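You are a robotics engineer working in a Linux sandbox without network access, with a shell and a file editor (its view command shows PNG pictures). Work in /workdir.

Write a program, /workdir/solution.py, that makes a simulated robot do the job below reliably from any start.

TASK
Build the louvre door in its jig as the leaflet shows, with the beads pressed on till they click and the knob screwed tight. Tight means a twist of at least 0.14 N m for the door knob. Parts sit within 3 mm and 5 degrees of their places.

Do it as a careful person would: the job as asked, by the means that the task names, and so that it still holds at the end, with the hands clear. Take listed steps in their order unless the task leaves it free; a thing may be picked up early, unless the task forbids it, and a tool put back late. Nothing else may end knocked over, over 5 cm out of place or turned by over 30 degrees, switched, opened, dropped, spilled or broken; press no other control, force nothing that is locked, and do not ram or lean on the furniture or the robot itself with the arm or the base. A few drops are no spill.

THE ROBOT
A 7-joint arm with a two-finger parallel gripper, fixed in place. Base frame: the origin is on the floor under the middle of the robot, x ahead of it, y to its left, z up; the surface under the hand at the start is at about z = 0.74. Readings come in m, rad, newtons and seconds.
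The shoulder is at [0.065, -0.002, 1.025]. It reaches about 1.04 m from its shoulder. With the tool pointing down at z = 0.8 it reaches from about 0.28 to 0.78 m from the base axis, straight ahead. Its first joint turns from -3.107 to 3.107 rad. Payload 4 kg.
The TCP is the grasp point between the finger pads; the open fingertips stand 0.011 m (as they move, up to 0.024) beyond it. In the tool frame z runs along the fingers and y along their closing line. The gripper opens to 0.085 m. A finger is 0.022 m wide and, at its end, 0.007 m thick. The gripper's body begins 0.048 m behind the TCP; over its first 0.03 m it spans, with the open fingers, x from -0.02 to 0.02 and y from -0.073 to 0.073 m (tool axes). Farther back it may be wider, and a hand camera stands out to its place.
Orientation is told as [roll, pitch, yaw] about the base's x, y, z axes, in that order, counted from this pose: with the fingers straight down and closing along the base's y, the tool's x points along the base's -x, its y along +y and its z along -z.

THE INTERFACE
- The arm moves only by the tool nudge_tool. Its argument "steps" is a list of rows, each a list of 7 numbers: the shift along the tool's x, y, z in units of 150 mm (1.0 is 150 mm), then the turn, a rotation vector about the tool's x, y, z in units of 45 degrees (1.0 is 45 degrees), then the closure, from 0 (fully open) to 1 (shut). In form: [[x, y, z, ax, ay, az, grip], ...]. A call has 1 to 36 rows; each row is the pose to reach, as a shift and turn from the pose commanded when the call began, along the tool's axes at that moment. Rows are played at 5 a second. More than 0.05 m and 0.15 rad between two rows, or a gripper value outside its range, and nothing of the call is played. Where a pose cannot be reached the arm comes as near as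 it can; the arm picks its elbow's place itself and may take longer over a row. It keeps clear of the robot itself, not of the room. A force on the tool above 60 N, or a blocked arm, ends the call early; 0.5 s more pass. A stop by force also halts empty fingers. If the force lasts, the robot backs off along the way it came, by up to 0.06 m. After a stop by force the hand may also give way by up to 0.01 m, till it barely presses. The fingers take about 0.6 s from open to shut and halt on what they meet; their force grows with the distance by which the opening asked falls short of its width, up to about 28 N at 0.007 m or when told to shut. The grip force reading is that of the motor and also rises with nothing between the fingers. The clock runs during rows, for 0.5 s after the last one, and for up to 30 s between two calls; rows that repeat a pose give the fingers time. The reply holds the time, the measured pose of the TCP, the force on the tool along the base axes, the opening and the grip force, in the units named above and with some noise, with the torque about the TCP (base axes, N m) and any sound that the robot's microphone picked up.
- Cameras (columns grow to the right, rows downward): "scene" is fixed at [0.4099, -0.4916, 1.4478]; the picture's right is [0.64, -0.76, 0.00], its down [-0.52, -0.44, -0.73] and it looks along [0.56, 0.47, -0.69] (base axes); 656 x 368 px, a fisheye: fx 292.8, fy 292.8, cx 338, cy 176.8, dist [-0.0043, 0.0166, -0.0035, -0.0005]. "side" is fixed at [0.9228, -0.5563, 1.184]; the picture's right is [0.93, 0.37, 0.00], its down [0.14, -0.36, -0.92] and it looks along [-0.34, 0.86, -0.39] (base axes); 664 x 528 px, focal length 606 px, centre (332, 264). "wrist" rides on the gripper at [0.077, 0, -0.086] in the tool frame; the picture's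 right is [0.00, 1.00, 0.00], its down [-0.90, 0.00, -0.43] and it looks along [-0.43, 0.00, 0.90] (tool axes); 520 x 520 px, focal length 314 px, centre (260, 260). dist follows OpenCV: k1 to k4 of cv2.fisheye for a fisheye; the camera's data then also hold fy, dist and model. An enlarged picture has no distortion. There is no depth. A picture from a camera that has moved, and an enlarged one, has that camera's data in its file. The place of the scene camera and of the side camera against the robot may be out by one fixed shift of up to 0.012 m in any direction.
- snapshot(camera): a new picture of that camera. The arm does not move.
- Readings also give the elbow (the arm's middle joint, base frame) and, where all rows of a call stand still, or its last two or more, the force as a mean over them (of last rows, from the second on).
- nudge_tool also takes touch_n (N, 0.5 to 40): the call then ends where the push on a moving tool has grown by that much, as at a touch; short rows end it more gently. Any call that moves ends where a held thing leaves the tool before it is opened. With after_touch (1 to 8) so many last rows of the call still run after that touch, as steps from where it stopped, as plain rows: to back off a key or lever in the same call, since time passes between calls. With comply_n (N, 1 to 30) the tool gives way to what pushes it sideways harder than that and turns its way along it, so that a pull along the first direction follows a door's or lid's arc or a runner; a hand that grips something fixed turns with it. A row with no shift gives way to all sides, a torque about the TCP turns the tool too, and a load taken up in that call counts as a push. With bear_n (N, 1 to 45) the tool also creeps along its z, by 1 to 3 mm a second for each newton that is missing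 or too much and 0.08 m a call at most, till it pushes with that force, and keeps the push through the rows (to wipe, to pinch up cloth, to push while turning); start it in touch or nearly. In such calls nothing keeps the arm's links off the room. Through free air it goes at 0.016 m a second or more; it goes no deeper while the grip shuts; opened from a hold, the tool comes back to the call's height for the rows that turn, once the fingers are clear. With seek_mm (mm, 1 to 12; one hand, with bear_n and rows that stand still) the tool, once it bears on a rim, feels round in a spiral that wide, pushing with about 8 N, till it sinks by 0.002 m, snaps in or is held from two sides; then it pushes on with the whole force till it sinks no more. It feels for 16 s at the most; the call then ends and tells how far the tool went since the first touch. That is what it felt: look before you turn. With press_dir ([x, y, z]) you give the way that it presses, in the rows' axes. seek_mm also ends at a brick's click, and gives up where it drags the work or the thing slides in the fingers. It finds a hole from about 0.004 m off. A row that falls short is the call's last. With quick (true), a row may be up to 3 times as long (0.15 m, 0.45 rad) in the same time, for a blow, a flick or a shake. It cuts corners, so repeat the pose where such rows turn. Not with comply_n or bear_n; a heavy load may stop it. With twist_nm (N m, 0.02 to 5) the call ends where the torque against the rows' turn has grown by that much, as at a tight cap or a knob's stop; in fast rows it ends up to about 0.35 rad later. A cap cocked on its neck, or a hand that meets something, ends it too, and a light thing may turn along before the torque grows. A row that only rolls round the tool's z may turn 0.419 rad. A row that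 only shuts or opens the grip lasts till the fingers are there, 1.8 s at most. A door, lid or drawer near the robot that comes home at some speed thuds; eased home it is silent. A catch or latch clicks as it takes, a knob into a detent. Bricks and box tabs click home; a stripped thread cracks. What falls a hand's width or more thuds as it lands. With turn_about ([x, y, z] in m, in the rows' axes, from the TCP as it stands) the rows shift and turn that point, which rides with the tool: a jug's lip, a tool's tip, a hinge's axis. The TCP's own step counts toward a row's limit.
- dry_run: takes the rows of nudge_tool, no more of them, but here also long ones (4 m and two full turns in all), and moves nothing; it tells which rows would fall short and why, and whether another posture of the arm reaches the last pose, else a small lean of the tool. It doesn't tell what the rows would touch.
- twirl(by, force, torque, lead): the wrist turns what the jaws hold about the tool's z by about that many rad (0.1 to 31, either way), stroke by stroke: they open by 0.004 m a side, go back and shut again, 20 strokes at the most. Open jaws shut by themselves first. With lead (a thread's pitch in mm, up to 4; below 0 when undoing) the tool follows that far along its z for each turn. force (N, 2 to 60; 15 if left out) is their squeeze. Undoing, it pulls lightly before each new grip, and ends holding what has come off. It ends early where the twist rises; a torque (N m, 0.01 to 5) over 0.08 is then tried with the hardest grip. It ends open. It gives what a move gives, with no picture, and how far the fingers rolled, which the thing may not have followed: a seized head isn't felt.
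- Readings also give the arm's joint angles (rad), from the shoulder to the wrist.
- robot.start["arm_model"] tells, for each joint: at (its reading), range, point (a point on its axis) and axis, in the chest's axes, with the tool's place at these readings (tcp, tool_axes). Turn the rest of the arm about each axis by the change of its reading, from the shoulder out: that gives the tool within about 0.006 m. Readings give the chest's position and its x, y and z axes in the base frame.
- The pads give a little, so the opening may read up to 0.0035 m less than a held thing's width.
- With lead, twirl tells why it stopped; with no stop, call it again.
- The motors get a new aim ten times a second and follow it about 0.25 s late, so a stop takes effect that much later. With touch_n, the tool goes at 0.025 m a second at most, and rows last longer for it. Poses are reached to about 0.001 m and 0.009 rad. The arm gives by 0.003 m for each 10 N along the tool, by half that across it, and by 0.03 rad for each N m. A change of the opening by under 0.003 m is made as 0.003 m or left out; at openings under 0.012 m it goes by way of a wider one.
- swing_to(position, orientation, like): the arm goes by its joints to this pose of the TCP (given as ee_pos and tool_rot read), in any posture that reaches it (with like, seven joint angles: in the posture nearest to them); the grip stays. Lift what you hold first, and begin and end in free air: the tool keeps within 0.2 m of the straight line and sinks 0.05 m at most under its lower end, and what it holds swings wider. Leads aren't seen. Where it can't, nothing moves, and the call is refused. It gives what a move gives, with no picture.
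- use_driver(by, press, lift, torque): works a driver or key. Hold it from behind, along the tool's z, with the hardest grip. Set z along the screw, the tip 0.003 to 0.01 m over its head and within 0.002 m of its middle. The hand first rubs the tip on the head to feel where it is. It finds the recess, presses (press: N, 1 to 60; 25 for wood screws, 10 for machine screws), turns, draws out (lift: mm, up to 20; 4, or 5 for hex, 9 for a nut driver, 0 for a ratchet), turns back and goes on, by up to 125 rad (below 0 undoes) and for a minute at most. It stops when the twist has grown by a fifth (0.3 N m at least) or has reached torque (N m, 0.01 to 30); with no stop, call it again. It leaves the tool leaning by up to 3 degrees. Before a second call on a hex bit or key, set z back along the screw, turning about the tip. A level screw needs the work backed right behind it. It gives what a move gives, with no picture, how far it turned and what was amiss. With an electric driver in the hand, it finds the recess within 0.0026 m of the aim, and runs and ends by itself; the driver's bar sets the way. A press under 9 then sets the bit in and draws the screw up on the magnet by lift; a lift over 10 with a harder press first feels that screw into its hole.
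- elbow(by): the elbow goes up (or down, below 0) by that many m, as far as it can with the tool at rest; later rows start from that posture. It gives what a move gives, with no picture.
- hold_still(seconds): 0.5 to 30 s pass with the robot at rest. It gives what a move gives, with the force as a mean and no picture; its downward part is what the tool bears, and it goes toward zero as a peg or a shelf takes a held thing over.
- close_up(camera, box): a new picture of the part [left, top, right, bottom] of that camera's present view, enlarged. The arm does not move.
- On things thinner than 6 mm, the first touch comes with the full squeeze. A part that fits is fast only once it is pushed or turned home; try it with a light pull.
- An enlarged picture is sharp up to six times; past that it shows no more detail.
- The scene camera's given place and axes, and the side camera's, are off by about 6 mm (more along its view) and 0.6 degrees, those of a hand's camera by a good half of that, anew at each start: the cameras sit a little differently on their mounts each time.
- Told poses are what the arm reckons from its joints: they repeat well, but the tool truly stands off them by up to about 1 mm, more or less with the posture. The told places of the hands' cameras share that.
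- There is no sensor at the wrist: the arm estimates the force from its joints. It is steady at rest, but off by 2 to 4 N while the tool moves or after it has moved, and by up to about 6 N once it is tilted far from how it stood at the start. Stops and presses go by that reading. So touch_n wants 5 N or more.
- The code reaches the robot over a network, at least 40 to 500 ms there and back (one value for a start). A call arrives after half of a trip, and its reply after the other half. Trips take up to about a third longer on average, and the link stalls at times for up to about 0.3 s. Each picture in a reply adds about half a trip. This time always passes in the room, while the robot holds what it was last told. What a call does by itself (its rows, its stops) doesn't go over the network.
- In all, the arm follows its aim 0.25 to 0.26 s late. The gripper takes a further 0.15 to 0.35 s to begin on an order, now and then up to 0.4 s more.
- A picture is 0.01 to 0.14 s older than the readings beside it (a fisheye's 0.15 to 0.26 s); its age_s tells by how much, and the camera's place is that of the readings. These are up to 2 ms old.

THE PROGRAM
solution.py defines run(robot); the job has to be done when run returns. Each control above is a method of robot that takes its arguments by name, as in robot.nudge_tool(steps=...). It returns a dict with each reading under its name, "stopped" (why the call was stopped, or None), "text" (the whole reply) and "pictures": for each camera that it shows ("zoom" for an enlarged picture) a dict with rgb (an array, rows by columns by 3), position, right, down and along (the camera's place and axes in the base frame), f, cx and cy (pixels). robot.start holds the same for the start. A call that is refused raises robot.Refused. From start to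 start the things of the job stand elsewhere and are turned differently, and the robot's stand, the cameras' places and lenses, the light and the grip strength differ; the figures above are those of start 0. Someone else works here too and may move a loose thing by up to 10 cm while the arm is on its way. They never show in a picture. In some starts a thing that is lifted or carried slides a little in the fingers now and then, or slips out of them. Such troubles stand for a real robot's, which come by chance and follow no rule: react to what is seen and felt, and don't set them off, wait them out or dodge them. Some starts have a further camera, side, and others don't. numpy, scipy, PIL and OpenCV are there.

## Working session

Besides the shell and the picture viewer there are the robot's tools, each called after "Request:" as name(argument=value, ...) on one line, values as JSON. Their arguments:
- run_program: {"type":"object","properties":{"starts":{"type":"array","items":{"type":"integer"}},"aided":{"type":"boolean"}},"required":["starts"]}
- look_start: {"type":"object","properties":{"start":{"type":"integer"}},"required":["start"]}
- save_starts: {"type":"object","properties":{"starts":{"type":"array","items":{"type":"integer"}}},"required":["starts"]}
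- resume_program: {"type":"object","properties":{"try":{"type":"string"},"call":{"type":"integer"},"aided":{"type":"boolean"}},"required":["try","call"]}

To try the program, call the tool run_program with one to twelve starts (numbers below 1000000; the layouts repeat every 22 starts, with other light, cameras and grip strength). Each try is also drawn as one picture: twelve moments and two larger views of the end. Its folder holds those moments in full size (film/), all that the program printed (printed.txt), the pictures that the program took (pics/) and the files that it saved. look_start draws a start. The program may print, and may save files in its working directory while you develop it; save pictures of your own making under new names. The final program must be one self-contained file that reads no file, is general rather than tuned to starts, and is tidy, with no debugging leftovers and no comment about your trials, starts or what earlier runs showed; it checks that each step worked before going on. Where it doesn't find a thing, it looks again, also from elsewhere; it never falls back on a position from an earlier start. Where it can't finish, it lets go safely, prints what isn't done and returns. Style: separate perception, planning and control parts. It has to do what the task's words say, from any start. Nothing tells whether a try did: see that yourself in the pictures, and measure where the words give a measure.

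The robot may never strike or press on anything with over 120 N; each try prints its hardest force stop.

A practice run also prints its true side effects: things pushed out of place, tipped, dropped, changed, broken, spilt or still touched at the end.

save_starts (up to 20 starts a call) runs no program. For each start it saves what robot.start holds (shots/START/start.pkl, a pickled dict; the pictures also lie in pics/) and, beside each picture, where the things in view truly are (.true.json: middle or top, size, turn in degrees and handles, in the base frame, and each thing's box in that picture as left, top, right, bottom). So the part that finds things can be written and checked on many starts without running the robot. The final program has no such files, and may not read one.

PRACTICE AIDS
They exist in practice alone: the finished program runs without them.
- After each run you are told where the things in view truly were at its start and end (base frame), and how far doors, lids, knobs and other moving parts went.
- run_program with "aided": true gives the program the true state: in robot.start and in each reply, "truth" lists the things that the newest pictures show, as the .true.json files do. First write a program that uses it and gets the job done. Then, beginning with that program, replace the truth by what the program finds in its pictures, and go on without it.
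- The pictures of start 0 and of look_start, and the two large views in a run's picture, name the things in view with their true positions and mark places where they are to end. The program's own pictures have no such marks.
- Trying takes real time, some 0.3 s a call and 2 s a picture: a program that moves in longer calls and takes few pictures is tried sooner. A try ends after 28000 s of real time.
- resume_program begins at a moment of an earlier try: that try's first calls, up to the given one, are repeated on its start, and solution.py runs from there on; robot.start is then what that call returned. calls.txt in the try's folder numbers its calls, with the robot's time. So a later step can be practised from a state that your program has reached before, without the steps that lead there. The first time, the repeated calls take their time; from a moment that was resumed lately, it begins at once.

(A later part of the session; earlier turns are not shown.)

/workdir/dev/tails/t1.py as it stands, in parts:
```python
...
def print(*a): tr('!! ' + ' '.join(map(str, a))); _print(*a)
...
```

```bash
cd /workdir; cat dev/tails/log.py dev/tails/trace.py dev/tails/t1.py dev/tails/drop.py dev/tails/x4.py; cat dev/viz.py; cat tmp/cases.py; cat dev/tr.sh; ls runs | head -100 | tr '\n' ' '; df -h /workdir | tail -1
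```

```text
import pickle, time
np.set_printoptions(precision=2, suppress=True, linewidth=170)
LOG = []
_init = View.__init__
def _view_init(self, picture, gap, optics):
    _init(self, picture, gap, optics)
    self.index = len(LOG)
    LOG.append(dict({k: v for k, v in picture.items() if k != 'rgb'}, gap=gap / 1000, png=cv2.imencode('.png', self.rgb)[1]))
View.__init__ = _view_init
def six(T): return difference(np.eye(4), T)
def dump(extra=None): pickle.dump((LOG, extra), open('log.pkl', 'wb'))
def _wrap(cls, name, after):
    f = getattr(cls, name)
    def g(self, *a, **k):
        r = f(self, *a, **k); after(self, r, *a, **k); return r
    setattr(cls, name, g)
TR = []
KNOWN = ('clock', 'ee_pos', 'tool_rot', 'force', 'moment', 'finger_gap', 'gripper_force', 'joint angles', 'elbow', 'chest position', 'chest axes', 'mean force', 'stopped')
CALLS = [0]
class Counting:
    def __init__(s, r): s.r = r; s.start = r.start; s.Refused = r.Refused
    def __getattr__(s, n):
        f = getattr(s.r, n)
        def g(**k):
            CALLS[0] += 1; r = f(**k)
            if n not in ('snapshot', 'close_up'):
                o = {a: b for a, b in k.items() if a != 'steps'}
                tr(f"  #{CALLS[0]} {n[:5]} n={len(k.get('steps', []))} {o or ''} F={np.round(r.get('mean force', r['force']), 1)} gap={r['finger_gap']*1000:.1f} {(r['stopped'] or '').replace('the force on the tool changed by as much as was asked; the commanded pose now lies on the row', 'TOUCH').replace('s line, as far along as the tool got', '')} {' / '.join(l for l in r['text'].splitlines() if l.split(':')[0] not in KNOWN and not l.startswith(('joints allow', 'stopped')))[:260]}")
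            return r
        return g
def tr(s): TR.append(s)
B = [None]
def rel(T): return difference(B[0].jig, T) if B[0] is not None and B[0].jig is not None else six(T)
def _played(self, r, poses, *a, **k):
    TR[-1] += f" | err={difference(poses[-1], self.pose).round(1)}" + (f" part={apply(inv(B[0].jig), (self.pose @ self.held.pose)[:3, 3]).round(1)}" if self.held else '')
_wrap(Arm, 'play', _played)
_wrap(Arm, 'look', lambda s, r: tr(f"  view {r.index} q={np.round(s.reply['joint angles'], 1)}"))
FITS = []
def _fitted(s, r, views, shape, guess, *a, **k):
    FITS.append((len(TR), [v.index for v in views], shape.name, guess, s.pose, [(t.shape.name, t.pose) for t in k.get('screens', ())]))
    if shape is not JIG: tr(f"  fit{len(FITS)-1} {shape.name} v{[v.index for v in views]} d={difference(guess, s.pose)} sup={s.support():.2f}/{s.support(NOTCH, SPOT):.2f} n={s.weights.sum():.0f}")
_wrap(Fit, '__init__', _fitted)
def save(extra=None):
    b = B[0]; open('trace.txt', 'w').write('\n'.join(TR) + '\n')
    dump(dict(colour=b.arm.optics.table_colour, mount=b.arm.optics.mount_error, J=b.jig, fits=FITS, things=[(t.shape.name, t.pose) for t in b.world.things]))
RESUME = None
CKPT = []
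def checkpoint(step):
    b = B[0]; a = b.arm; T = b.world.things
    CKPT.append(pickle.loads(pickle.dumps(dict(step=step, calls=CALLS[0], things=[(t.shape.name, t.pose) for t in T], marks=[(t.astray, t.tries) for t in T], fitted={k: T.index(t) for k, t in b.world.fitted.items() if t in T},
        arm=(a.aim, a.bias, a.closure, a.accounts), optics=vars(a.optics), jig=b.jig, table=b.world.table, clutter=b.world.clutter))))
    pickle.dump(CKPT, open('ckpt.pkl', 'wb'))
def restore(c):
    b = B[0]; a = b.arm; S = {s.name: s for s in globals().values() if isinstance(s, Shape)}
    for (n, p), m in zip(c['things'], c['marks']): t = b.world.add(S[n], p); t.astray, t.tries = m
    b.world.fitted = {k: b.world.things[i] for k, i in c['fitted'].items()}
    a.aim, a.bias, a.closure, a.accounts = c['arm']; vars(a.optics).update(c['optics']); b.jig, b.world.table, b.world.clutter = c['jig'], c['table'], c['clutter']; CALLS[0] = c['calls']
_print = print
def print(*a): tr('!! ' + ' '.join(map(str, a))); _print(*a)
_wrap(Handler, 'press', lambda s, r, *a, **k: tr(f'  press height {r:.2f}'))
_wrap(Builder, 'push_slat', lambda s, r, *a, **k: tr(f'  push short {r:.2f}'))
_ginit = Grip.__init__
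def _grip_init(s, a, w, *args): _ginit(s, a, w, *args); s.args = args
Grip.__init__ = _grip_init
_take = Handler.take
def _taken(s, thing, grip): tr(f'  take {thing.shape.name} at {rel(thing.pose).round(0)} {grip.args} w={grip.width:.1f}'); return _take(s, thing, grip)
Handler.take = _taken
_steps = Builder.steps; _attempt = Builder.attempt
STEP = [-1]; LAST = 99
def _att(s, name, *a):
    names = [n for n, *_ in _steps(s)] + ['clearing off']; STEP[0] = k = names.index(name) - 1
    if k >= 0 and not s.arm.held: checkpoint(k)
    tr(f'== {k} {name}')
    return _attempt(s, name, *a)
Builder.attempt = _att
Builder.steps = lambda s: _steps(s)[RESUME['step'] + 1 if RESUME else 0:LAST + 2]
def run(robot):
    b = B[0] = Builder(Counting(robot))
    try:
        if RESUME: restore(RESUME)
        b.build()
    except Exception as e:
        import traceback; tr(traceback.format_exc()); print('END', repr(e))
    save()
# practice only: lets go of a carried part after a random way
RNG = [None]; BUDGET = [None]; WANT = [lambda name: None]
_play0 = Arm.play
def _play(s, poses, rest=1, **o):
    poses = list(poses)
    if s.held and BUDGET[0] is not None and 'bear_n' not in o:
        prev = s.aim
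        for k, p in enumerate(poses):
            BUDGET[0] -= norm(p[:3, 3] - prev[:3, 3]); prev = p
            if BUDGET[0] < 0:
                BUDGET[0] = None; lost, s.held = s.held, None
                go = (poses + [poses[-1]] * 4)[:k + 4]
                if k > 24: _play0(s, go[:k - 8], 0, **o); go = go[k - 8:]; k = 8
                if 'touch_n' in o: go = go[:k + 1] + [go[k]] * 3
                rows = s.rows(go); c = float(np.clip(1 - (s.gap + 5) / FULL_GAP, 0, 1))
                for r in rows[max(k - 1, 0):]: r[6] = c
                s.call('nudge_tool', steps=rows, **o); s.aim = s.pose; s.closure = c
                at = apply(s.pose, lost.position)
                s.line(shift(z=12) @ s.aim)
                tr(f'  PROVOKED {lost.shape.name} at {apply(inv(B[0].jig), at).round()}')
                raise Dropped(lost.shape.name, at)
    return _play0(s, poses, rest, **o)
Arm.play = _play
_take1 = Handler.take
def _take_d(s, thing, grip):
    if RNG[0] is None: RNG[0] = np.random.default_rng(int(abs(s.arm.pose[:3, 3]).sum() * 1000) % 100000)
    BUDGET[0] = WANT[0](thing.shape.name)
    return _take1(s, thing, grip)
Handler.take = _take_d
CASES = []
PLAN = {}
def _want(name):
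    r = RNG[0]; k = STEP[0]
    if not PLAN:
        PLAN['big'] = r.random() < 0.3
        PLAN['slats'] = set(r.choice(np.arange(8, 17), 4, replace=False))
    if k < 4: return r.uniform(20, 520) if PLAN['big'] else None
    if k < 8: return r.uniform(10, 520) if k >= 5 else None
    if k < 17: return r.uniform(20, 480) if k in PLAN['slats'] else None
    return r.uniform(20, 400)
WANT[0] = _want
def _att2(s, name, step, *a):
    names = [n for n, *_ in _steps(s)] + ['clearing off']; STEP[0] = k = names.index(name) - 1
    tr(f'== {k} {name}')
    if k == 4 and PLAN['big'] or k == 20: return False
    for _ in range(2):
        try:
            if s.arm.held: s.arm.held = None; s.arm.set_gap(s.arm.gap + 10); s.arm.line(shift(z=40) @ s.arm.aim)
            step(*a); return True
        except Dropped as d:
            print(name, d); t = s.handler.taken
            try:
                s.arm.set_gap(0)
                vs = s.lookout.look_round(np.r_[d.position[:2], TABLE_Z + 25], 240 + t.shape.high[0])
                CASES.append(dict(name=t.shape.name, at=d.position, views=[v.index for v in vs], things=[(t.shape.name, t.pose) for t in s.world.things], table=s.world.table))
                pickle.dump(CASES, open('cases.pkl', 'wb'))
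            except Setback as e: print('views', e)
            return True
        except (Setback, RuntimeError, KeyError) as e:
            print(name, repr(e)); s.world.things = [t for t in s.world.things if not (t.astray and t.shape in (SLAT, PEG))]
    return True
Builder.attempt = _att2
import sys,pickle,time; sys.path.insert(0,'/workdir/dev')
from prog import *
np.set_printoptions(precision=2,suppress=True,linewidth=200)
def draw(fit,k=2,idx=None):
    out=[]
    for e in fit.edges:
        im=cv2.resize(e.view.rgb[...,::-1],None,fx=k,fy=k,interpolation=cv2.INTER_CUBIC)
        im[cv2.resize(e.covered,None,fx=k,fy=k,interpolation=cv2.INTER_NEAREST)>0,0]=90
        px=e.view.project(apply(fit.pose,e.points)); ag=e.agreement(fit.pose)
        for p,a in zip(px,ag): cv2.circle(im,tuple((((p+.5)*k-.5)*16).astype(int)),14,(255,255,0) if a>.5 else (0,0,255),-1,cv2.LINE_AA,4)
        out.append(im)
    return out
def tile(ims,cols,W=None,name='tmp/a.png'):
    W=W or ims[0].shape[0]; ims=[cv2.resize(i,(W,W),interpolation=cv2.INTER_AREA) for i in ims]
    while len(ims)%cols: ims.append(0*ims[0])
    cv2.imwrite('/workdir/'+name,np.vstack([np.hstack(ims[k:k+cols]) for k in range(0,len(ims),cols)]))
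def six(T): return difference(np.eye(4),T)
def loadlog(d):
    L,extra=pickle.load(open(f'/workdir/runs/{d}/log.pkl','rb')); o=Optics()
    class Lazy:
        def __len__(s): return len(L)
        def __getitem__(s,k):
            if isinstance(k,slice): return [s[i] for i in range(len(L))[k]]
            p=L[k]; return View(dict(p,rgb=cv2.imdecode(p['png'],1)),p['gap']*1000,o)
    V=Lazy(); V.optics=o; V.raw=L
    if isinstance(extra,dict) and 'colour' in extra: o.table_colour=extra['colour']; o.mount_error=extra['mount']
    else: o.table_colour=table_colour(V[:12])
    return V,extra
import prog as _p
SHAPES={s.name:s for s in vars(_p).values() if isinstance(s,Shape)}
def overlay(v,shape,pose,k=2,screens=()):
    """model edges at a pose, coloured by agreement"""
    e=Edges(v,shape,pose,v.covered(screens)).measure(.5)
    class F: edges=[e]
    F.pose=pose
    return draw(F,k)[0]
def showfits(d,ids,cols=3,W=620,crop=None):
    V,X=loadlog(d); ims=[]
    for i in ids:
        _,vs,name,guess,pose,scr=X['fits'][i]
        for j in vs:
            im=overlay(V[j],SHAPES[name],pose,2,[Thing(SHAPES[n],p) for n,p in scr])
            if crop: x,y,s=crop; im=im[2*y:2*(y+s),2*x:2*(x+s)].copy()
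            cv2.putText(im,f'fit{i} v{j} {name}',(5,25),0,.8,(0,255,255),2); ims.append(im)
    tile(ims,cols,W)
def showviews(d,ids,cols=3,W=520):
    V,X=loadlog(d); ims=[]
    for j in ids:
        im=V[j].rgb[...,::-1].copy(); cv2.putText(im,f'v{j}',(5,20),0,.6,(0,255,255),2); ims.append(im)
    tile(ims,cols,W)
def world_of(X):
    w=World()
    for n,p in X['things']: w.add(SHAPES[n],p)
    return w
import sys,glob; sys.path.insert(0,'dev')
from viz import *
def cases(pat='028_*'):
    for d in sorted(glob.glob('runs/'+pat)):
        try: C=pickle.load(open(d+'/cases.pkl','rb'))
        except FileNotFoundError: continue
        for k,c in enumerate(C): yield d[5:],k,c
if __name__=='__main__':
    ims=[]; last=None
    for d,k,c in cases():
        if not any(n in c['name'] for n in sys.argv[1].split(',')): continue
        if d!=last: V,X=loadlog(d); last=d
        im=V[c['views'][1]].rgb[:400,60:460,::-1].copy(); cv2.putText(im,f"{d[9:]}.{k}",(5,25),0,.8,(0,0,255),2); ims.append(im)
    print(len(ims)); tile(ims,7,260)
#!/bin/bash
# usage: tr.sh run pattern-from [lines] [width]
sed -n "/$2/,\$p" /workdir/runs/$1/trace.txt | grep -v '^  view' | sed -E 's/ +/ /g; s/\[ /[/g; s/ \]/]/g; s/-0\. /0 /g; s/([0-9])\. /\1 /g; s/([0-9])\.\]/\1]/g; s/nudge //; s/stopped in row/row/; s/\{.touch_n.: ([0-9]+)\}/T\1/' | cut -c1-${4:-230} | head -${3:-60}
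003_start0 004_start0 005_start1 006_start1 007_start1 008_start0 008_start1 009_start15 009_start18 009_start4 009_start7 010_start1 011_start1 012_start1 013_start1 014_start1 015_start1 016_start1 017_start1 018_start0 018_start1 018_start7 019_start0 019_start1 019_start18 019_start7 020_start1 021_start1 022_start10 022_start11 022_start12 022_start13 022_start14 022_start2 022_start3 022_start4 022_start5 022_start6 022_start8 022_start9 023_start11 023_start14 024_start14 025_start14 026_start14 027_start12 027_start16 027_start17 027_start18 027_start19 027_start20 027_start21 027_start4 027_start5 027_start6 027_start7 027_start9 028_start0 028_start1 028_start10 028_start13 028_start15 028_start18 028_start2 028_start21 028_start3 028_start6 028_start8 028_start9 /dev/vda        252G  5.8G   76G   8% /
```

```bash
cd /workdir; python3 tmp/cases.py peg; cp tmp/a.png tmp/b.png; python3 tmp/cases.py bead,knob,stile,rail
```

```text
18
33
```

View /workdir/tmp/b.png

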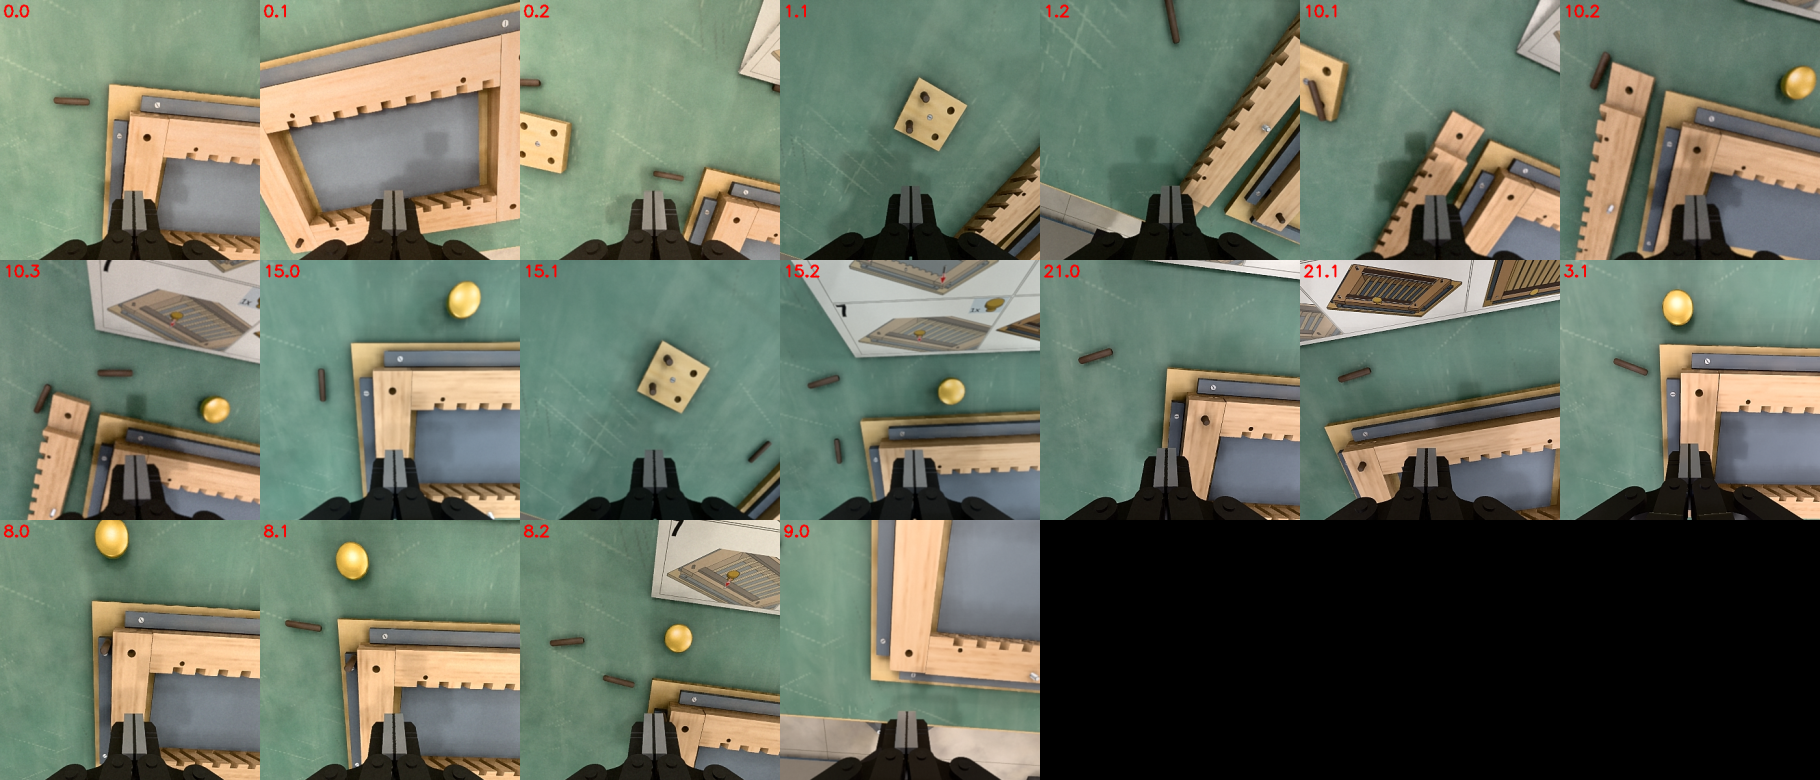

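View /workdir/tmp/a.png

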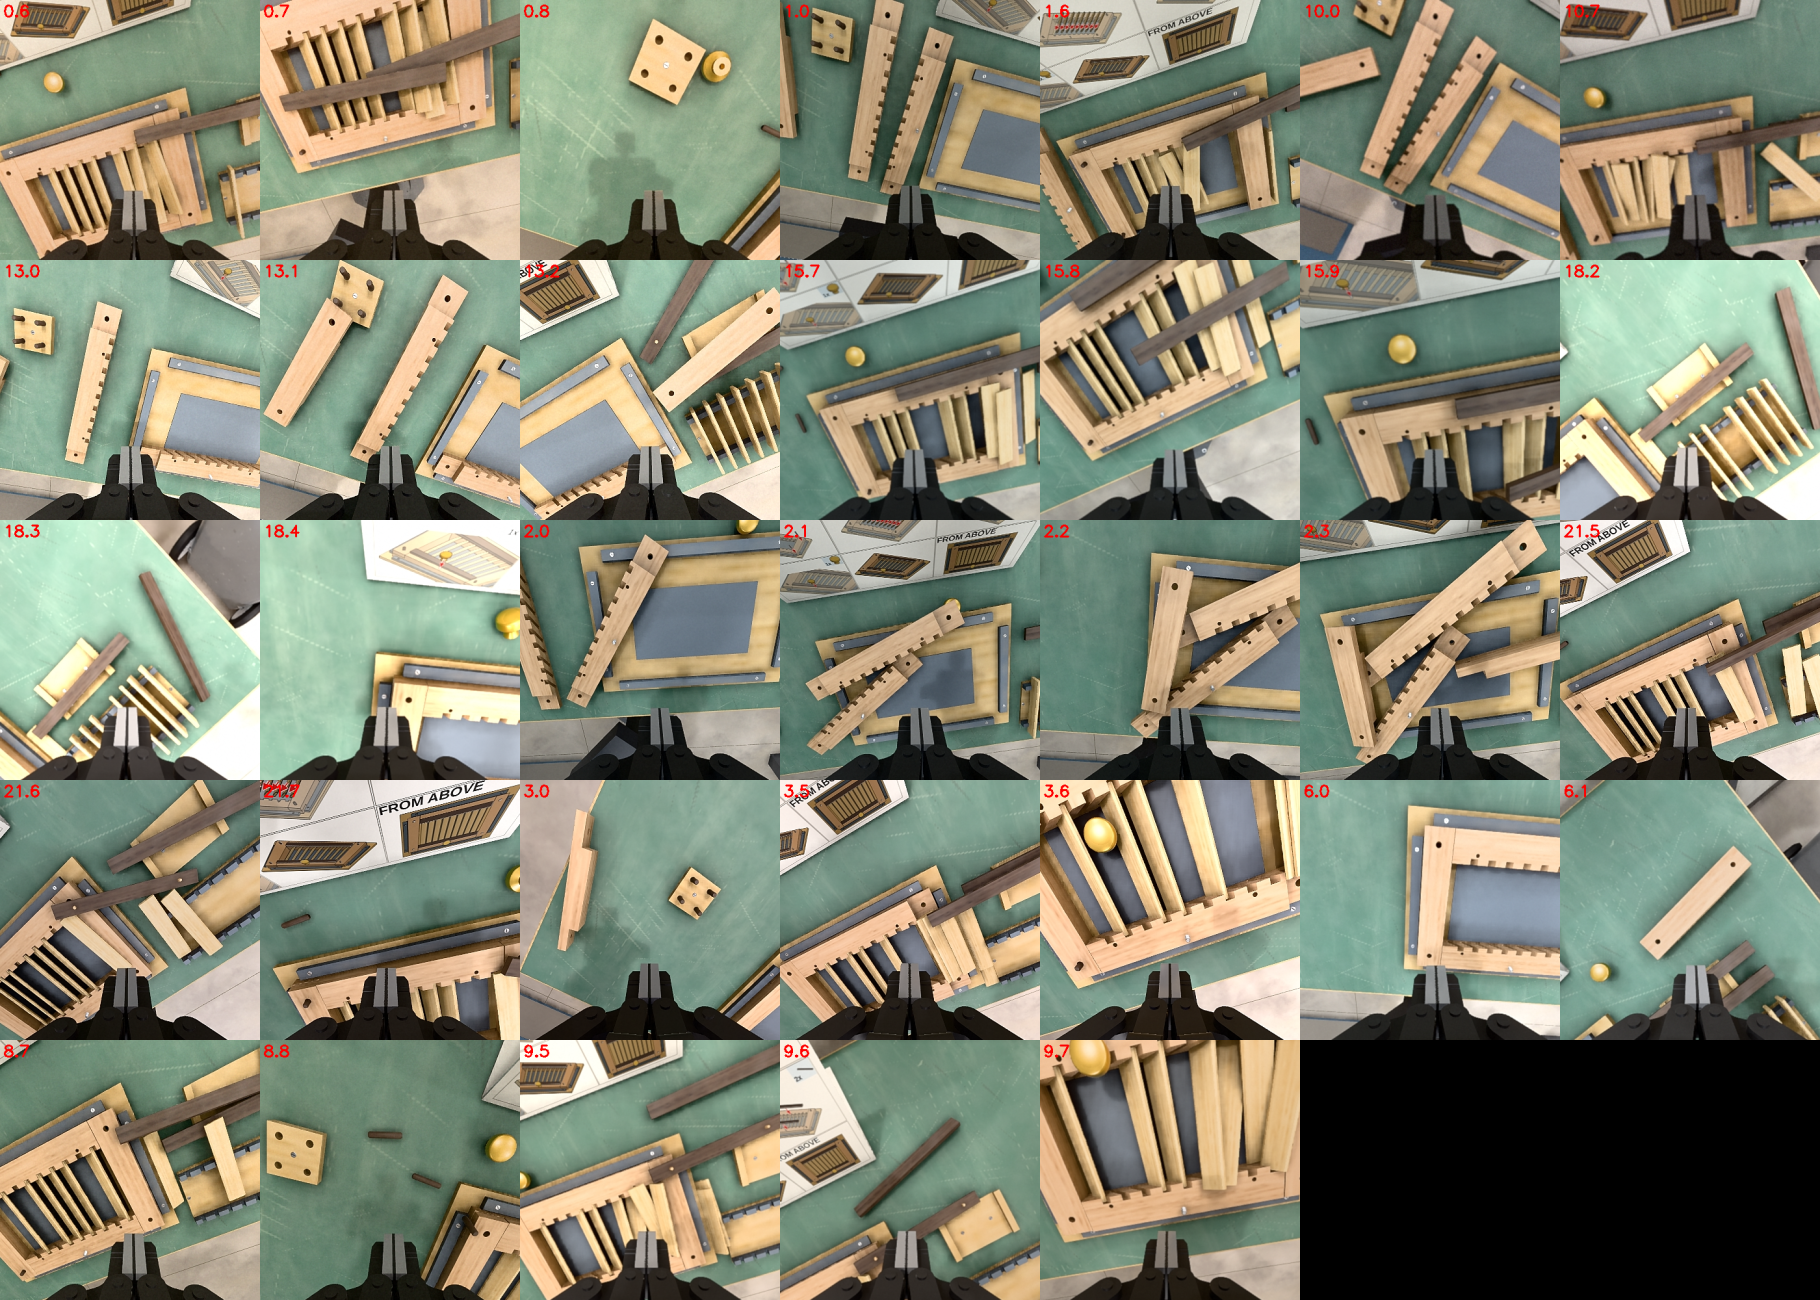

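```bash
cd /workdir; grep -H "left the tool" runs/0{22,23,27,28}_*/trace.txt | cut -c1-200 | sed 's/runs\///'; echo; for r in runs/0{22,27,28}_*; do awk -v r=$r '/^== /{s=$0} /left the tool/{print r, s}' $r/trace.txt; done; echo; dev/tr.sh 028_start8 '== 1 ' 32 200
```

```text
022_start2/trace.txt:  #81 nudge n=16  F=[-0.1  2.   0.3] gap=8.4 stopped in row 11: the held thing left the tool; the commanded pose is now the measured one  | err=[ 15.9 -74.8   1.    0.2   0.3
027_start12/trace.txt:  #162 nudge n=20  F=[-0.8  0.5 -0.5] gap=0.0 stopped in row 9: the held thing left the tool; the commanded pose is now the measured one 
027_start16/trace.txt:  #339 nudge n=7 {'touch_n': 10} F=[0.6 1.1 4.7] gap=0.0 stopped in row 4: the held thing left the tool; the commanded pose is now the measured one 
027_start5/trace.txt:  #117 nudge n=7  F=[-0.9 -0.2 -0.9] gap=0.0 stopped in row 5: the held thing left the tool; the commanded pose is now the measured one 
028_start1/trace.txt:  #55 nudge n=7  F=[ 0.9  0.8 -2. ] gap=33.6 stopped in row 7: the held thing left the tool; the commanded pose is now the measured one 
028_start10/trace.txt:  #48 nudge n=7  F=[-0.8  1.4  0.7] gap=23.9 stopped in row 6: the held thing left the tool; the commanded pose is now the measured one 
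028_start3/trace.txt:  #101 nudge n=23  F=[-0.5  0.8 -0.5] gap=23.1 stopped in row 4: the held thing left the tool; the commanded pose is now the measured one 
028_start3/trace.txt:  #159 nudge n=8  F=[1.  1.  0.5] gap=0.0 stopped in row 4: the held thing left the tool; the commanded pose is now the measured one 
028_start9/trace.txt:  #125 nudge n=12  F=[-1.6  1.5  0. ] gap=0.0 stopped in row 11: the held thing left the tool; the commanded pose is now the measured one 

runs/022_start2 == 2 rail [-1]
runs/027_start12 == 6 peg 3
runs/027_start16 == 15 slat 8
runs/027_start5 == 3 right rail
runs/028_start1 == 0 first stile
runs/028_start10 == 0 first stile
runs/028_start3 == 3 right rail
runs/028_start3 == 8 slat 1
runs/028_start9 == 4 peg 1

== 1 second stile
 #49 n=22 F=[0.6 0 -0.3] gap=56.4 | err=[0.3 0.4 0.3 0.1 0.1 0.2]
 fit17 plain stile v[20] d=[4.77 -1.98 -0.01 0 0 -0.08] sup=0.96/0.95 n=205
 fit18 plain stile v[20] d=[-3.23 -1.98 -0.01 0 0 -0.08] sup=0.96/0.95 n=205
 fit19 plain stile v[20] d=[-4.65 2.08 -0.01 0 0 -0.09] sup=0.74/0.25 n=205
 fit20 plain stile v[20] d=[3.35 2.08 -0.01 0 0 -0.09] sup=0.74/0.25 n=205
 take plain stile at [-332 -11 -12 0 0 89] (0, 14, 20, 0, 0, 0, 0) w=44.0
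 #51 n=4 F=[0.6 0.1 -0.3] gap=64.4 | err=[0.2 0.3 0.2 0.1 0.1 0.2]
 #52 n=10 F=[0.2 0.8 1] gap=64.4 | err=[0.1 0 -0.2 -0.1 -0.3 -0.2]
 fit21 plain stile v[21] d=[-0.19 0.52 -0.1 0.02 -0.01 -0.05] sup=0.91/0.91 n=286
 #54 n=12 T9 F=[0.9 0.3 3.5] gap=64.8 row 11: TOUCH' | err=[0.7 -0.7 -11.7 -0.3 0 -0.1]
 #55 n=6 F=[0.7 -0.7 -0.4] gap=64.4 | err=[0.7 0.3 0.1 -0.2 0 -0.1]
!! second stile Setback('something is in the way at the plain stile')
 #56 n=10 F=[0.5 0.2 0.9] gap=64.4 | err=[0.1 0.3 0.2 -0.1 0.4 0.3]
 fit22 plain stile v[22] d=[1.22 -1.13 0 0 0 -0.24] sup=0.74/0.95 n=202
 fit23 plain stile v[22] d=[-6.78 -1.13 0 0 0 -0.24] sup=0.74/0.95 n=202
 fit24 plain stile v[22] d=[-1.11 4.91 0 0 0 -0.32] sup=0.48/0.05 n=203
 fit25 plain stile v[22] d=[6.86 4.91 0 0 0 -0.31] sup=0.47/0.05 n=203
 take plain stile at [-294 64 -12 0 0 88] (0, 14, 20, 0, 0, 0, 0) w=44.0
 #58 n=4 F=[0.6 0.9 0.9] gap=64.4 | err=[0.1 0.2 0.2 -0.1 0.3 0.2]
 #59 n=10 F=[-0.7 0 2.2] gap=64.4 | err=[0.1 -0.1 0.3 0 0 0]
 fit26 plain stile v[23] d=[-0.24 0.26 -0.41 0.02 -0.02 -0.02] sup=0.90/0.88 n=284
 #61 n=12 T9 F=[-1.4 0 3.2] gap=64.4 | err=[0 0.3 0.4 0 -0.1 -0.1]
 #62 n=4 F=[-1.2 0.5 3.3] gap=44.0 | err=[0.1 0 0 0.1 0 -0.1]
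 #63 n=7 F=[-0.1 0.4 -4.2] gap=44.0 | err=[0.1 0 -0.4 0.1 0 -0.1] part=[-294.3 64.1 33.2]
 #64 n=19 F=[-0.5 0 -1] gap=44.0 | err=[0 0.2 0.2 -0.1 0 -0] part=[0 87.7 21.8]
 fit27 plain stile v[24] d=[0.13 -0.05 0.18 0.24 0.06 -0.04] sup=0.89/0.96 n=223
 #66 n=13 T12 F=[-0.8 0.1 0.7] gap=44.0 row 13: TOUCH' | err=[-0.1 0.9 -7 0.2 -0.1 0] part=[-0.1 88.3 -0]
 #67 n=4 F=[-1.5 0 2] gap=56.4 | err=[-0.1 0.8 0 0.2 -0.1 0]
 #68 n=7 F=[0 0.6 -0.6] gap=56.4 | err=[0.6 0.8 0.1 0.2 -0.1 0]
 fit28 plain stile v[25] d=[0.2 0.22 -0.26 0.07 0 -0.01] sup=0.89/0.88 n=284
== 2 left rail
```

```bash
cd /workdir; grep -n "in the way" runs/0{22,23,27,28}_*/trace.txt | sed 's/runs\///' | cut -c1-150; echo; grep -n -B12 -A14 "in the way at the bead" runs/028_start8/trace.txt | grep -v "  view" | sed -E 's/ +/ /g' | cut -c1-170 | head -60
```

```text
028_start18/trace.txt:300:!! slat 2 Setback('something is in the way at the slat')
028_start18/trace.txt:315:!! slat 2 Setback('something is in the way at the slat')
028_start18/trace.txt:328:!! slat 3 Setback('something is in the way at the slat')
028_start18/trace.txt:362:!! slat 4 Setback('something is in the way at the slat')
028_start18/trace.txt:374:!! slat 4 Setback('something is in the way at the slat')
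028_start18/trace.txt:387:!! slat 5 Setback('something is in the way at the slat')
028_start8/trace.txt:77:!! second stile Setback('something is in the way at the plain stile')
028_start8/trace.txt:507:!! far bead Setback('something is in the way at the bead')
028_start8/trace.txt:525:!! far bead Setback('something is in the way at the bead')

496- fit70 bead v[96, 97] d=[ 1.86 0.02 -0.02 0.01 0. 0.46] sup=0.87/0.00 n=269
497- fit71 bead v[96, 97] d=[-0.85 1.31 0. -0. -0. 0.47] sup=0.50/0.00 n=261
498- fit72 bead v[96, 97] d=[1.29 1.5 0.02 0.03 0. 0.5 ] sup=0.60/0.00 n=258
499- fit73 bead v[96, 97] d=[ 2.07 -2.21 0.01 -0.02 0. 0.43] sup=0.57/0.00 n=263
500- take bead at [ 345. 20. 0. -0. -0. -180.] (28, 1.5, 16, 180, 0, 0, 0) w=24.0
501- #378 nudge n=4 F=[0.3 1.2 2. ] gap=40.0 | err=[-0.1 -0.4 -0.1 0.1 -0. 0.1]
502- #379 nudge n=19 F=[-1.6 -1. 0.8] gap=40.0 | err=[-0.8 0.5 0.2 0. 0.2 0. ]
504- fit74 bead v[98] d=[-0.76 -0.15 -0.22 -0. 0. -0.04] sup=0.88/0.00 n=158
505- #381 nudge n=13 {'touch_n': 9} F=[ 0.1 -1. 3. ] gap=40.0 stopped in row 12: TOUCH' | err=[ 0. 0.1 -12.4 -0.1 0.1 -0. ]
506- #382 nudge n=6 F=[-0.6 0.4 0.4] gap=40.0 | err=[ 0.1 -0. 0.5 0. 0.2 -0. ]
507:!! far bead Setback('something is in the way at the bead')
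508- #383 nudge n=12 F=[-0.1 1.1 0.7] gap=40.0 | err=[ 0.5 0.1 0.1 -0. 0.2 0.2]
510- #385 nudge n=10 F=[-1.8 0.1 1.6] gap=40.0 | err=[ 0.2 0.1 0.6 0.4 -0.1 -0. ]
512- #387 nudge n=8 F=[-0.4 0.6 0.8] gap=40.0 | err=[-0.3 0.3 -0.4 -0.1 0.1 -0.1]
514- fit75 bead v[100, 101] d=[ 1.53 0.77 -0.03 0.01 -0. 0.43] sup=0.86/0.00 n=268
515- fit76 bead v[100, 101] d=[-1.2 -1.18 -0. -0. 0. 0.45] sup=0.60/0.00 n=263
516- fit77 bead v[100, 101] d=[1.25 2.27 0.01 0. 0. 0.56] sup=0.59/0.00 n=258
517- fit78 bead v[100, 101] d=[ 1.69 -1.38 0.01 -0.02 0. 0.43] sup=0.55/0.00 n=261
518- take bead at [345. 20. 0. 0. 0. 180.] (28, 1.5, 16, 180, 0, 0, 0) w=24.0
519- #389 nudge n=4 F=[-0.2 0.7 0.8] gap=40.0 | err=[-0.2 0.1 -0.2 -0.1 0.1 -0.1]
520- #390 nudge n=19 F=[-0.8 -0.8 1.5] gap=40.0 | err=[-0.5 0.4 0.5 0.1 0.1 -0.2]
522- fit79 bead v[102] d=[-0.67 0.03 -0.24 -0. 0. 0. ] sup=0.90/0.00 n=158
523- #392 nudge n=12 {'touch_n': 9} F=[-1.7 0.2 2.8] gap=40.0 stopped in row 12: TOUCH' | err=[ -0.7 -0.3 -12.3 -0.1 -0. -0.2]
524- #393 nudge n=6 F=[-1.6 0.3 0.2] gap=40.0 | err=[-0.4 -0.6 0. 0.1 0.1 -0.2]
525:!! far bead Setback('something is in the way at the bead')
526-== 18 near bead
527- #394 nudge n=13 F=[-0.8 1. 0.2] gap=40.0 | err=[ 0.2 -0.4 -0.1 0.2 0.2 0.1]
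529- #396 nudge n=22 F=[-0.1 0.6 1.4] gap=40.0 
530- #397 nudge n=5 F=[-0.7 -0.1 1.6] gap=40.0 | err=[-0.7 0.7 -0.3 -0. -0.2 -0.1]
532- #399 nudge n=21 F=[-1.2 2.1 0.7] gap=40.0 
533- #400 nudge n=11 F=[-0. 0.8 0.9] gap=40.0 | err=[ 0. -0.1 -0.2 -0.1 -0.2 -0.1]
535- fit80 bead v[104, 105] d=[-0.16 0.36 -0.02 0.02 -0. -0.15] sup=0.98/0.00 n=268
536- fit81 bead v[104, 105] d=[ 2.02 -1.75 0.01 -0. -0. -0.15] sup=0.91/0.00 n=263
537- fit82 bead v[104, 105] d=[ 0.61 -3.36 0.01 -0.01 0. -0.11] sup=0.38/0.00 n=254
538- fit83 bead v[104, 105] d=[ 0.05 -2. 0.01 -0. -0. -0.14] sup=0.91/0.00 n=264
539- take bead at [345. 74. 0. 0. 0. 180.] (28, 1.5, 16, 180, -10, 0, 0) w=24.0
```

```bash
cd /workdir; dev/tr.sh 028_start18 '== 0 ' 48 190
```

```text
== 0 first stile
 #36 n=21 F=[0.2 -0.6 -1.1] gap=85.1 | err=[0.7 0.6 -0.3 -0.1 -0.3 0.2]
 fit6 knob stile v[16] d=[-6.82 2.94 0 0 0 0.13] sup=0.77/0.78 n=211
 fit7 knob stile v[16] d=[1.58 2.98 0 0 0 0.12] sup=0.47/0.03 n=206
 fit8 knob stile v[16] d=[6.91 -2.95 0.01 0 0 0.14] sup=0.57/0.13 n=209
 fit9 knob stile v[16] d=[5.95 -2.91 0 0 0 0.11] sup=0.52/0.03 n=208
 fit10 plain stile v[16] d=[-6.92 2.95 0.01 0 0 0.14] sup=0.58/0.14 n=210
 fit11 plain stile v[16] d=[1.57 2.97 0 0 0 0.12] sup=0.47/0.03 n=206
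 fit12 plain stile v[16] d=[6.89 -2.95 0.01 0 0 0.13] sup=0.64/0.36 n=209
 fit13 plain stile v[16] d=[0.87 -2.96 0 0 0 0.13] sup=0.63/0.43 n=208
 take knob stile at [-256 -10 -12 0 0 89] (0, 14, 12, 0, 0, 0, 0) w=44.0
 #38 n=4 F=[0.7 -1.4 -1.9] gap=56.0 | err=[0.6 0.1 0.3 0.1 0 0.1]
 #39 n=10 F=[-0.2 -1.1 -0.7] gap=56.0 | err=[0.4 -0.6 0.5 0.1 0 -0]
 fit14 knob stile v[17] d=[-0.86 -0.62 0.02 -0.02 -0.08 0.11] sup=0.84/0.72 n=275
 #41 n=11 T9 F=[-0.3 -0.3 -1.3] gap=56.0 | err=[0.3 0 0.1 0.1 -0.1 0.1]
 #42 n=4 F=[-0.5 -0.3 -1.1] gap=44.0 | err=[0.5 0.1 -0.3 0.1 -0.1 -0]
 #43 n=7 F=[0.4 -0.4 -4.7] gap=44.0 | err=[0.4 0.2 -0.2 0.1 -0.1 0.1] part=[-255.3 -10.8 33.5]
 #44 n=18 F=[1.4 0.3 -2.3] gap=44.0 | err=[0 -0.4 -0.2 -0.1 0 -0.1] part=[0 -87.6 22.2]
 fit15 knob stile v[18] d=[-0.87 -0.77 -10.54 -1.28 -0.26 -0.34] sup=0.88/0.97 n=229
 #46 n=12 T12 F=[0.8 -0.9 -2.1] gap=44.0 row 11: TOUCH' | err=[0 -0.5 -8.8 0.2 0.1 0.2] part=[0.1 -88.5 1.8]
 #47 n=13 {'bear_n': 12, 'press_dir': [0.004241033784282574, 0.022513323768129395, 0.9997375475020194]} F=[-2.6 -3.2 9.2] gap=44.0 | err=[0.1 -0.3 0.2 0.7 0 0.2] part=[0.1 -88.2 1.6]
 #48 n=4 F=[1.6 -1.4 -1.2] gap=56.3 | err=[0.1 -0.1 0 0 0 0]
 #49 n=7 F=[-0.6 1 -1.1] gap=56.8 | err=[0.3 -0.2 5.7 -0.5 -0.2 0]
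 #50 n=4 F=[0.9 0.4 -0] gap=56.8 | err=[-0.1 -0.1 0 -0.1 0.1 -0]
 fit16 knob stile v[19] d=[0.44 -0.6 1.75 0.01 -0.11 -0.34] sup=0.81/0.83 n=273
== 1 second stile
 #52 n=22 F=[0.8 1.2 -1.2] gap=56.3 | err=[-0.2 -0.7 0.6 0.1 -0.3 -0.2]
 fit17 plain stile v[20] d=[1.16 -1.87 0 0 0 -0.1] sup=0.64/0.08 n=214
 fit18 plain stile v[20] d=[0.55 -1.87 0 0 0 -0.1] sup=0.61/0.03 n=210
 fit19 plain stile v[20] d=[-1.16 1.87 0 0 0 -0.11] sup=0.64/0.06 n=213
 fit20 plain stile v[20] d=[-4.06 1.87 0 0 0 -0.11] sup=0.61/0.04 n=212
 #54 n=5 F=[0.8 -0.2 -1.4] gap=56.3 | err=[0.6 -0.8 0.6 -0.3 0 -0.1]
 #55 n=3 F=[1.3 -0.3 -2] gap=56.3 | err=[-0.3 0 -0.2 0.4 0.1 -0.1]
 fit21 plain stile v[21] d=[0.98 -1.4 0 0 0 -0.09] sup=0.60/0.08 n=215
 fit22 plain stile v[21] d=[0.44 -1.39 0 0 0 -0.09] sup=0.58/0.03 n=214
 fit23 plain stile v[21] d=[-0.97 1.39 0 0 0 -0.09] sup=0.60/0.06 n=214
 fit24 plain stile v[21] d=[6.97 1.39 0 0 0 -0.09] sup=0.60/0.06 n=214
 #57 n=14 F=[0.1 0.5 -0.7] gap=56.3 | err=[-0.7 -0.4 0 0.2 -0.1 -0]
 fit25 plain stile v[22] d=[-12.13 -5.8 0 0 0 0.34] sup=0.50/0.30 n=201
 fit26 plain stile v[22] d=[5.93 -1.92 0 0 0 0.31] sup=0.71/0.79 n=203
 fit27 plain stile v[22] d=[8.39 5.75 0 0 0 0.35] sup=0.46/0.04 n=202
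 fit28 plain stile v[22] d=[-5.59 1.83 0.01 0 0 0.32] sup=0.49/0.14 n=203
 take plain stile at [-321 -16 -12 0 0 90] (0, 14, 20, 0, 0, 0, 0) w=44.0
 #59 n=4 F=[0.3 0.7 -0.6] gap=64.4 | err=[-0.6 -0.3 -0.1 0.2 -0.1 -0]
 #60 n=17 F=[1 -0.8 -1.7] gap=64.4 | err=[-0.3 -0.4 0 0 -0.1 0.1]
 fit29 plain stile v[23] d=[-1.19 1.08 0.1 0.03 -0.05 0.12] sup=0.84/0.76 n=283
 #62 n=11 T9 F=[1.1 -1.8 -0.6] gap=64.4 | err=[-0.9 -0.6 -0.2 0 -0.2 -0.1]
 #63 n=4 F=[1.4 -1.4 -0.8] gap=44.0 | err=[-0.7 -0.1 -0.3 0 -0.2 -0.1]
```

```bash
cd /workdir; cat tmp/st.py | head -30; python3 - <<'E'
import glob,re
import numpy as np
for kind,pat in (('stile','stile'),('rail','rail')):
    out=[]
    for f in sorted(glob.glob('runs/02[78]_*/trace.txt')):
        for sec in re.split(r'\n== ',open(f).read()):
            h=sec.split('\n')[0]
            if pat not in h or 'PROVOKED' in sec or 'left the tool' in sec: continue
            m=re.findall(r"TOUCH.*part=\[(.*)\]",sec); fits=re.findall(r'fit\d+ .* d=\[(.*)\] sup=([\d.]+)',sec)
            if m: out.append((f[5:-10],float(m[-1].split()[2]),[float(x) for x in fits[-1][0].split()],[float(x) for x in fits[-2][0].split()]))
    print(kind,len(out)); print(' touch z',np.sort([o[1] for o in out])); print(' confirm z',np.sort([o[2][2] for o in out]).round(1)); print(' hand y',np.sort([o[3][1] for o in out]).round(1));print(' hand z',np.sort([o[3][2] for o in out]).round(1)); print(' hand roll',np.sort([o[3][3] for o in out]).round(1));print(' hand yaw',np.sort([o[3][5] for o in out]).round(2))
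E
grep -n -B5 "in the way at the slat" runs/028_start18/trace.txt | grep -v "  view" | sed -E 's/ +/ /g' | cut -c1-150 | head -14; grep -n "PROV\|^==\|!!" runs/028_start18/trace.txt | cut -c1-100 | head -30
```

```text
import re,glob,sys,numpy as np
np.set_printoptions(precision=2,suppress=True,linewidth=200)
R={}
for f in sorted(sum([glob.glob(f'runs/{r}_*/trace.txt') for r in sys.argv[1:]],[])):
    step='';k=0
    for l in open(f):
        if l.startswith('=='): step=re.sub(r'\d| left| right|first|second','',l[2:]).strip(); k=0
        if l.strip().startswith('take'): k=0; took=True
        m=re.match(r'\s+fit\d+ (.*) v\[.*\] d=\[(.*)\] sup=(\S+)/(\S+)',l)
        if m: R.setdefault((step,m[1],prev),[]).append([*map(float,m[2].split()),float(m[3]),float(m[4])])
        if re.match(r'\s+#',l): prev='held' if 'part=' in l else 'free'+('' if 'gap=0.0' not in l else '0')
for k,v in R.items():
    v=np.array(v); print(k,len(v),'mean',v.mean(0)[:6],'max',abs(v).max(0)[:6],'sup',np.percentile(v[:,6],[0,5,50]))
for k in R:
    if 'bead' in k[0] and 'stile' in k[1]: print(k); print(np.array(R[k])[:,[0,1,5,6,7]])
stile 43
 touch z [-0.7 -0.3 -0.2 -0.2 -0.2 -0.1 -0.1 -0.1 -0.1  0.   0.   0.  -0.   0.
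  0.1  0.1  0.1  0.2  0.2  0.2  0.2  0.3  0.3  0.3  0.3  0.3  0.3  0.3
  0.4  0.4  0.4  0.5  0.5  0.5  0.5  0.5  1.8  2.4  2.5  2.8  4.1  4.2
  4.7]
 confirm z [-0.3 -0.3 -0.2 -0.2 -0.2 -0.2 -0.1 -0.1 -0.1 -0.1 -0.1 -0.1 -0.  -0.
 -0.  -0.   0.   0.   0.1  0.1  0.1  0.2  0.2  0.2  0.2  0.2  0.2  0.2
  0.3  0.3  0.3  0.3  0.3  0.4  0.4  0.4  0.4  0.4  0.5  0.5  0.6  0.8
  1.8]
 hand y [-0.8 -0.8 -0.8 -0.6 -0.6 -0.6 -0.5 -0.5 -0.4 -0.4 -0.4 -0.3 -0.3 -0.3
 -0.3 -0.2 -0.2 -0.2 -0.1 -0.1 -0.1 -0.1 -0.1 -0.1 -0.1 -0.1 -0.  -0.
  0.1  0.1  0.1  0.1  0.1  0.2  0.3  0.3  0.3  0.3  0.3  0.4  0.5  0.6
  0.6]
 hand z [-10.5  -5.9  -2.8  -0.8  -0.7  -0.7  -0.7  -0.6  -0.5  -0.4  -0.4  -0.4
  -0.3  -0.3  -0.3  -0.2  -0.2  -0.2  -0.1  -0.1  -0.1  -0.1  -0.1  -0.
  -0.    0.    0.1   0.1   0.1   0.2   0.2   0.2   0.2   0.3   0.3   0.4
   0.4   0.4   0.4   0.5   0.5   0.6   0.8]
 hand roll [-1.3 -1.  -1.  -0.8 -0.7 -0.6 -0.5 -0.5 -0.4 -0.4 -0.4 -0.4 -0.3 -0.3
 -0.2 -0.2 -0.2 -0.1 -0.  -0.   0.   0.   0.   0.   0.   0.1  0.2  0.3
  0.4  0.4  0.5  0.6  0.6  0.7  0.7  0.8  0.9  1.   1.   1.1  1.2  1.3
  1.3]
 hand yaw [-0.34 -0.25 -0.22 -0.22 -0.17 -0.14 -0.14 -0.13 -0.13 -0.11 -0.1  -0.1
 -0.1  -0.08 -0.07 -0.07 -0.05 -0.04 -0.02 -0.02 -0.02 -0.02 -0.01 -0.
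 -0.   -0.    0.02  0.02  0.04  0.04  0.04  0.05  0.06  0.06  0.06  0.08
  0.13  0.14  0.14  0.16  0.23  0.24  0.25]
rail 38
 touch z [-12.1 -12.  -11.6  -9.5  -8.2  -7.1  -1.   -0.9  -0.9  -0.8  -0.8  -0.8
  -0.8  -0.7  -0.7  -0.7  -0.7  -0.6  -0.6  -0.5  -0.5  -0.5  -0.5  -0.5
  -0.5  -0.4  -0.4  -0.3  -0.3  -0.3  -0.3  -0.3  -0.3  -0.1  -0.1  -0.
   1.3   1.7]
 confirm z [-0.6 -0.6 -0.5 -0.5 -0.5 -0.4 -0.4 -0.4 -0.3 -0.3 -0.3 -0.3 -0.3 -0.3
 -0.3 -0.3 -0.2 -0.2 -0.2 -0.2 -0.2 -0.2 -0.2 -0.1 -0.1 -0.1 -0.1 -0.1
 -0.1 -0.   0.   0.1  0.1  0.1  0.1  0.1  2.2  2.3]
 hand y [-0.5 -0.5 -0.5 -0.5 -0.5 -0.4 -0.4 -0.3 -0.3 -0.3 -0.3 -0.3 -0.3 -0.3
 -0.3 -0.3 -0.3 -0.2 -0.2 -0.2 -0.2 -0.2 -0.2 -0.2 -0.2 -0.2 -0.1  0.
  0.   0.1  0.1  0.1  0.2  0.2  0.2  0.2  0.2  0.5]
 hand z [-6.2 -2.6 -1.6 -1.4 -1.2 -1.1 -1.1 -1.  -0.9 -0.9 -0.8 -0.7 -0.7 -0.7
 -0.6 -0.6 -0.6 -0.5 -0.5 -0.4 -0.4 -0.4 -0.4 -0.4 -0.3 -0.3 -0.3 -0.3
 -0.3 -0.2 -0.2 -0.1 -0.1 -0.1 -0.1  0.   0.   1. ]
 hand roll [-0.3 -0.1 -0.1 -0.1 -0.1 -0.1 -0.  -0.  -0.  -0.  -0.  -0.  -0.  -0.
 -0.  -0.  -0.  -0.  -0.   0.  -0.   0.   0.   0.   0.   0.   0.   0.
  0.   0.   0.   0.   0.1  0.1  0.1  0.2  0.2  0.2]
 hand yaw [-0.22 -0.2  -0.19 -0.19 -0.17 -0.15 -0.15 -0.13 -0.13 -0.12 -0.12 -0.12
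 -0.12 -0.09 -0.07 -0.07 -0.03 -0.02  0.    0.    0.01  0.03  0.03  0.04
  0.05  0.06  0.06  0.06  0.07  0.08  0.08  0.13  0.15  0.16  0.18  0.19
  0.2   0.32]
295- fit87 slat v[59] d=[-0.3 -1.35 -0.04 -0. -0. 2.5 ] sup=0.32/0.00 n=90
296- fit88 slat v[59] d=[ 4.03 -0.55 0.05 0. 0. -0.24] sup=0.55/0.00 n=90
297- fit89 slat v[59] d=[ 0.03 -2.5 -0.04 -0.03 0. 0.07] sup=0.69/0.00 n=72
298- #182 nudge n=12 {'touch_n': 9} F=[ 0.5 -0.7 -0.9] gap=12.9 stopped in row 12: TOUCH' | err=[ 0.4 0.3 -3.6 0.1 -0.2 -0. ]
299- #183 nudge n=6 F=[ 1.7 0.9 -0.2] gap=12.9 | err=[ 0.5 0.5 0.2 0.1 -0.2 0. ]
300:!! slat 2 Setback('something is in the way at the slat')
--
310- fit92 slat v[60] d=[-0.1 -3.13 0.05 -0.04 0. -0.05] sup=0.49/0.00 n=90
311- fit93 slat v[60] d=[ 3.9 0.87 0.05 -0.04 0. -0.05] sup=0.49/0.00 n=90
312- fit94 slat v[60] d=[ 1.94 -2.07 -0.05 -0.03 0. -0.11] sup=0.73/0.00 n=72
313- #190 nudge n=12 {'touch_n': 9} F=[1.4 0.3 4.8] gap=13.2 | err=[ 1.1 0.4 -3.7 -0.3 0.2 0.2]
314- #191 nudge n=7 F=[-0.2 -1. 0.6] gap=12.9 | err=[-0.1 0.3 -0.6 0. 0. 0.2]
315:!! slat 2 Setback('something is in the way at the slat')
--
1:== -1 finding the kit
37:== 0 first stile
66:== 1 second stile
103:== 2 left rail
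125:!! left rail Setback('the rail does not lie as it should')
134:!! left rail Setback('the rail is not to be seen')
135:== 3 right rail
179:!! right rail Setback('the rail does not lie as it should')
191:!! right rail Setback('the rail is not to be seen')
192:== 4 peg 1
200:!! peg 1 KeyError(('rail', -1))
208:!! peg 1 KeyError(('rail', -1))
209:== 5 peg 2
217:!! peg 2 KeyError(('rail', -1))
225:!! peg 2 KeyError(('rail', -1))
226:== 6 peg 3
234:!! peg 3 KeyError(('rail', 1))
242:!! peg 3 KeyError(('rail', 1))
243:== 7 peg 4
251:!! peg 4 KeyError(('rail', 1))
259:!! peg 4 KeyError(('rail', 1))
260:== 8 slat 1
275:  PROVOKED slat at [  25. -242.   46.]
276:!! slat 1 the slat has slipped out of the fingers
288:== 9 slat 2
300:!! slat 2 Setback('something is in the way at the slat')
315:!! slat 2 Setback('something is in the way at the slat')
316:== 10 slat 3
328:!! slat 3 Setback('something is in the way at the slat')
339:  PROVOKED slat at [147.   1.  48.]
```

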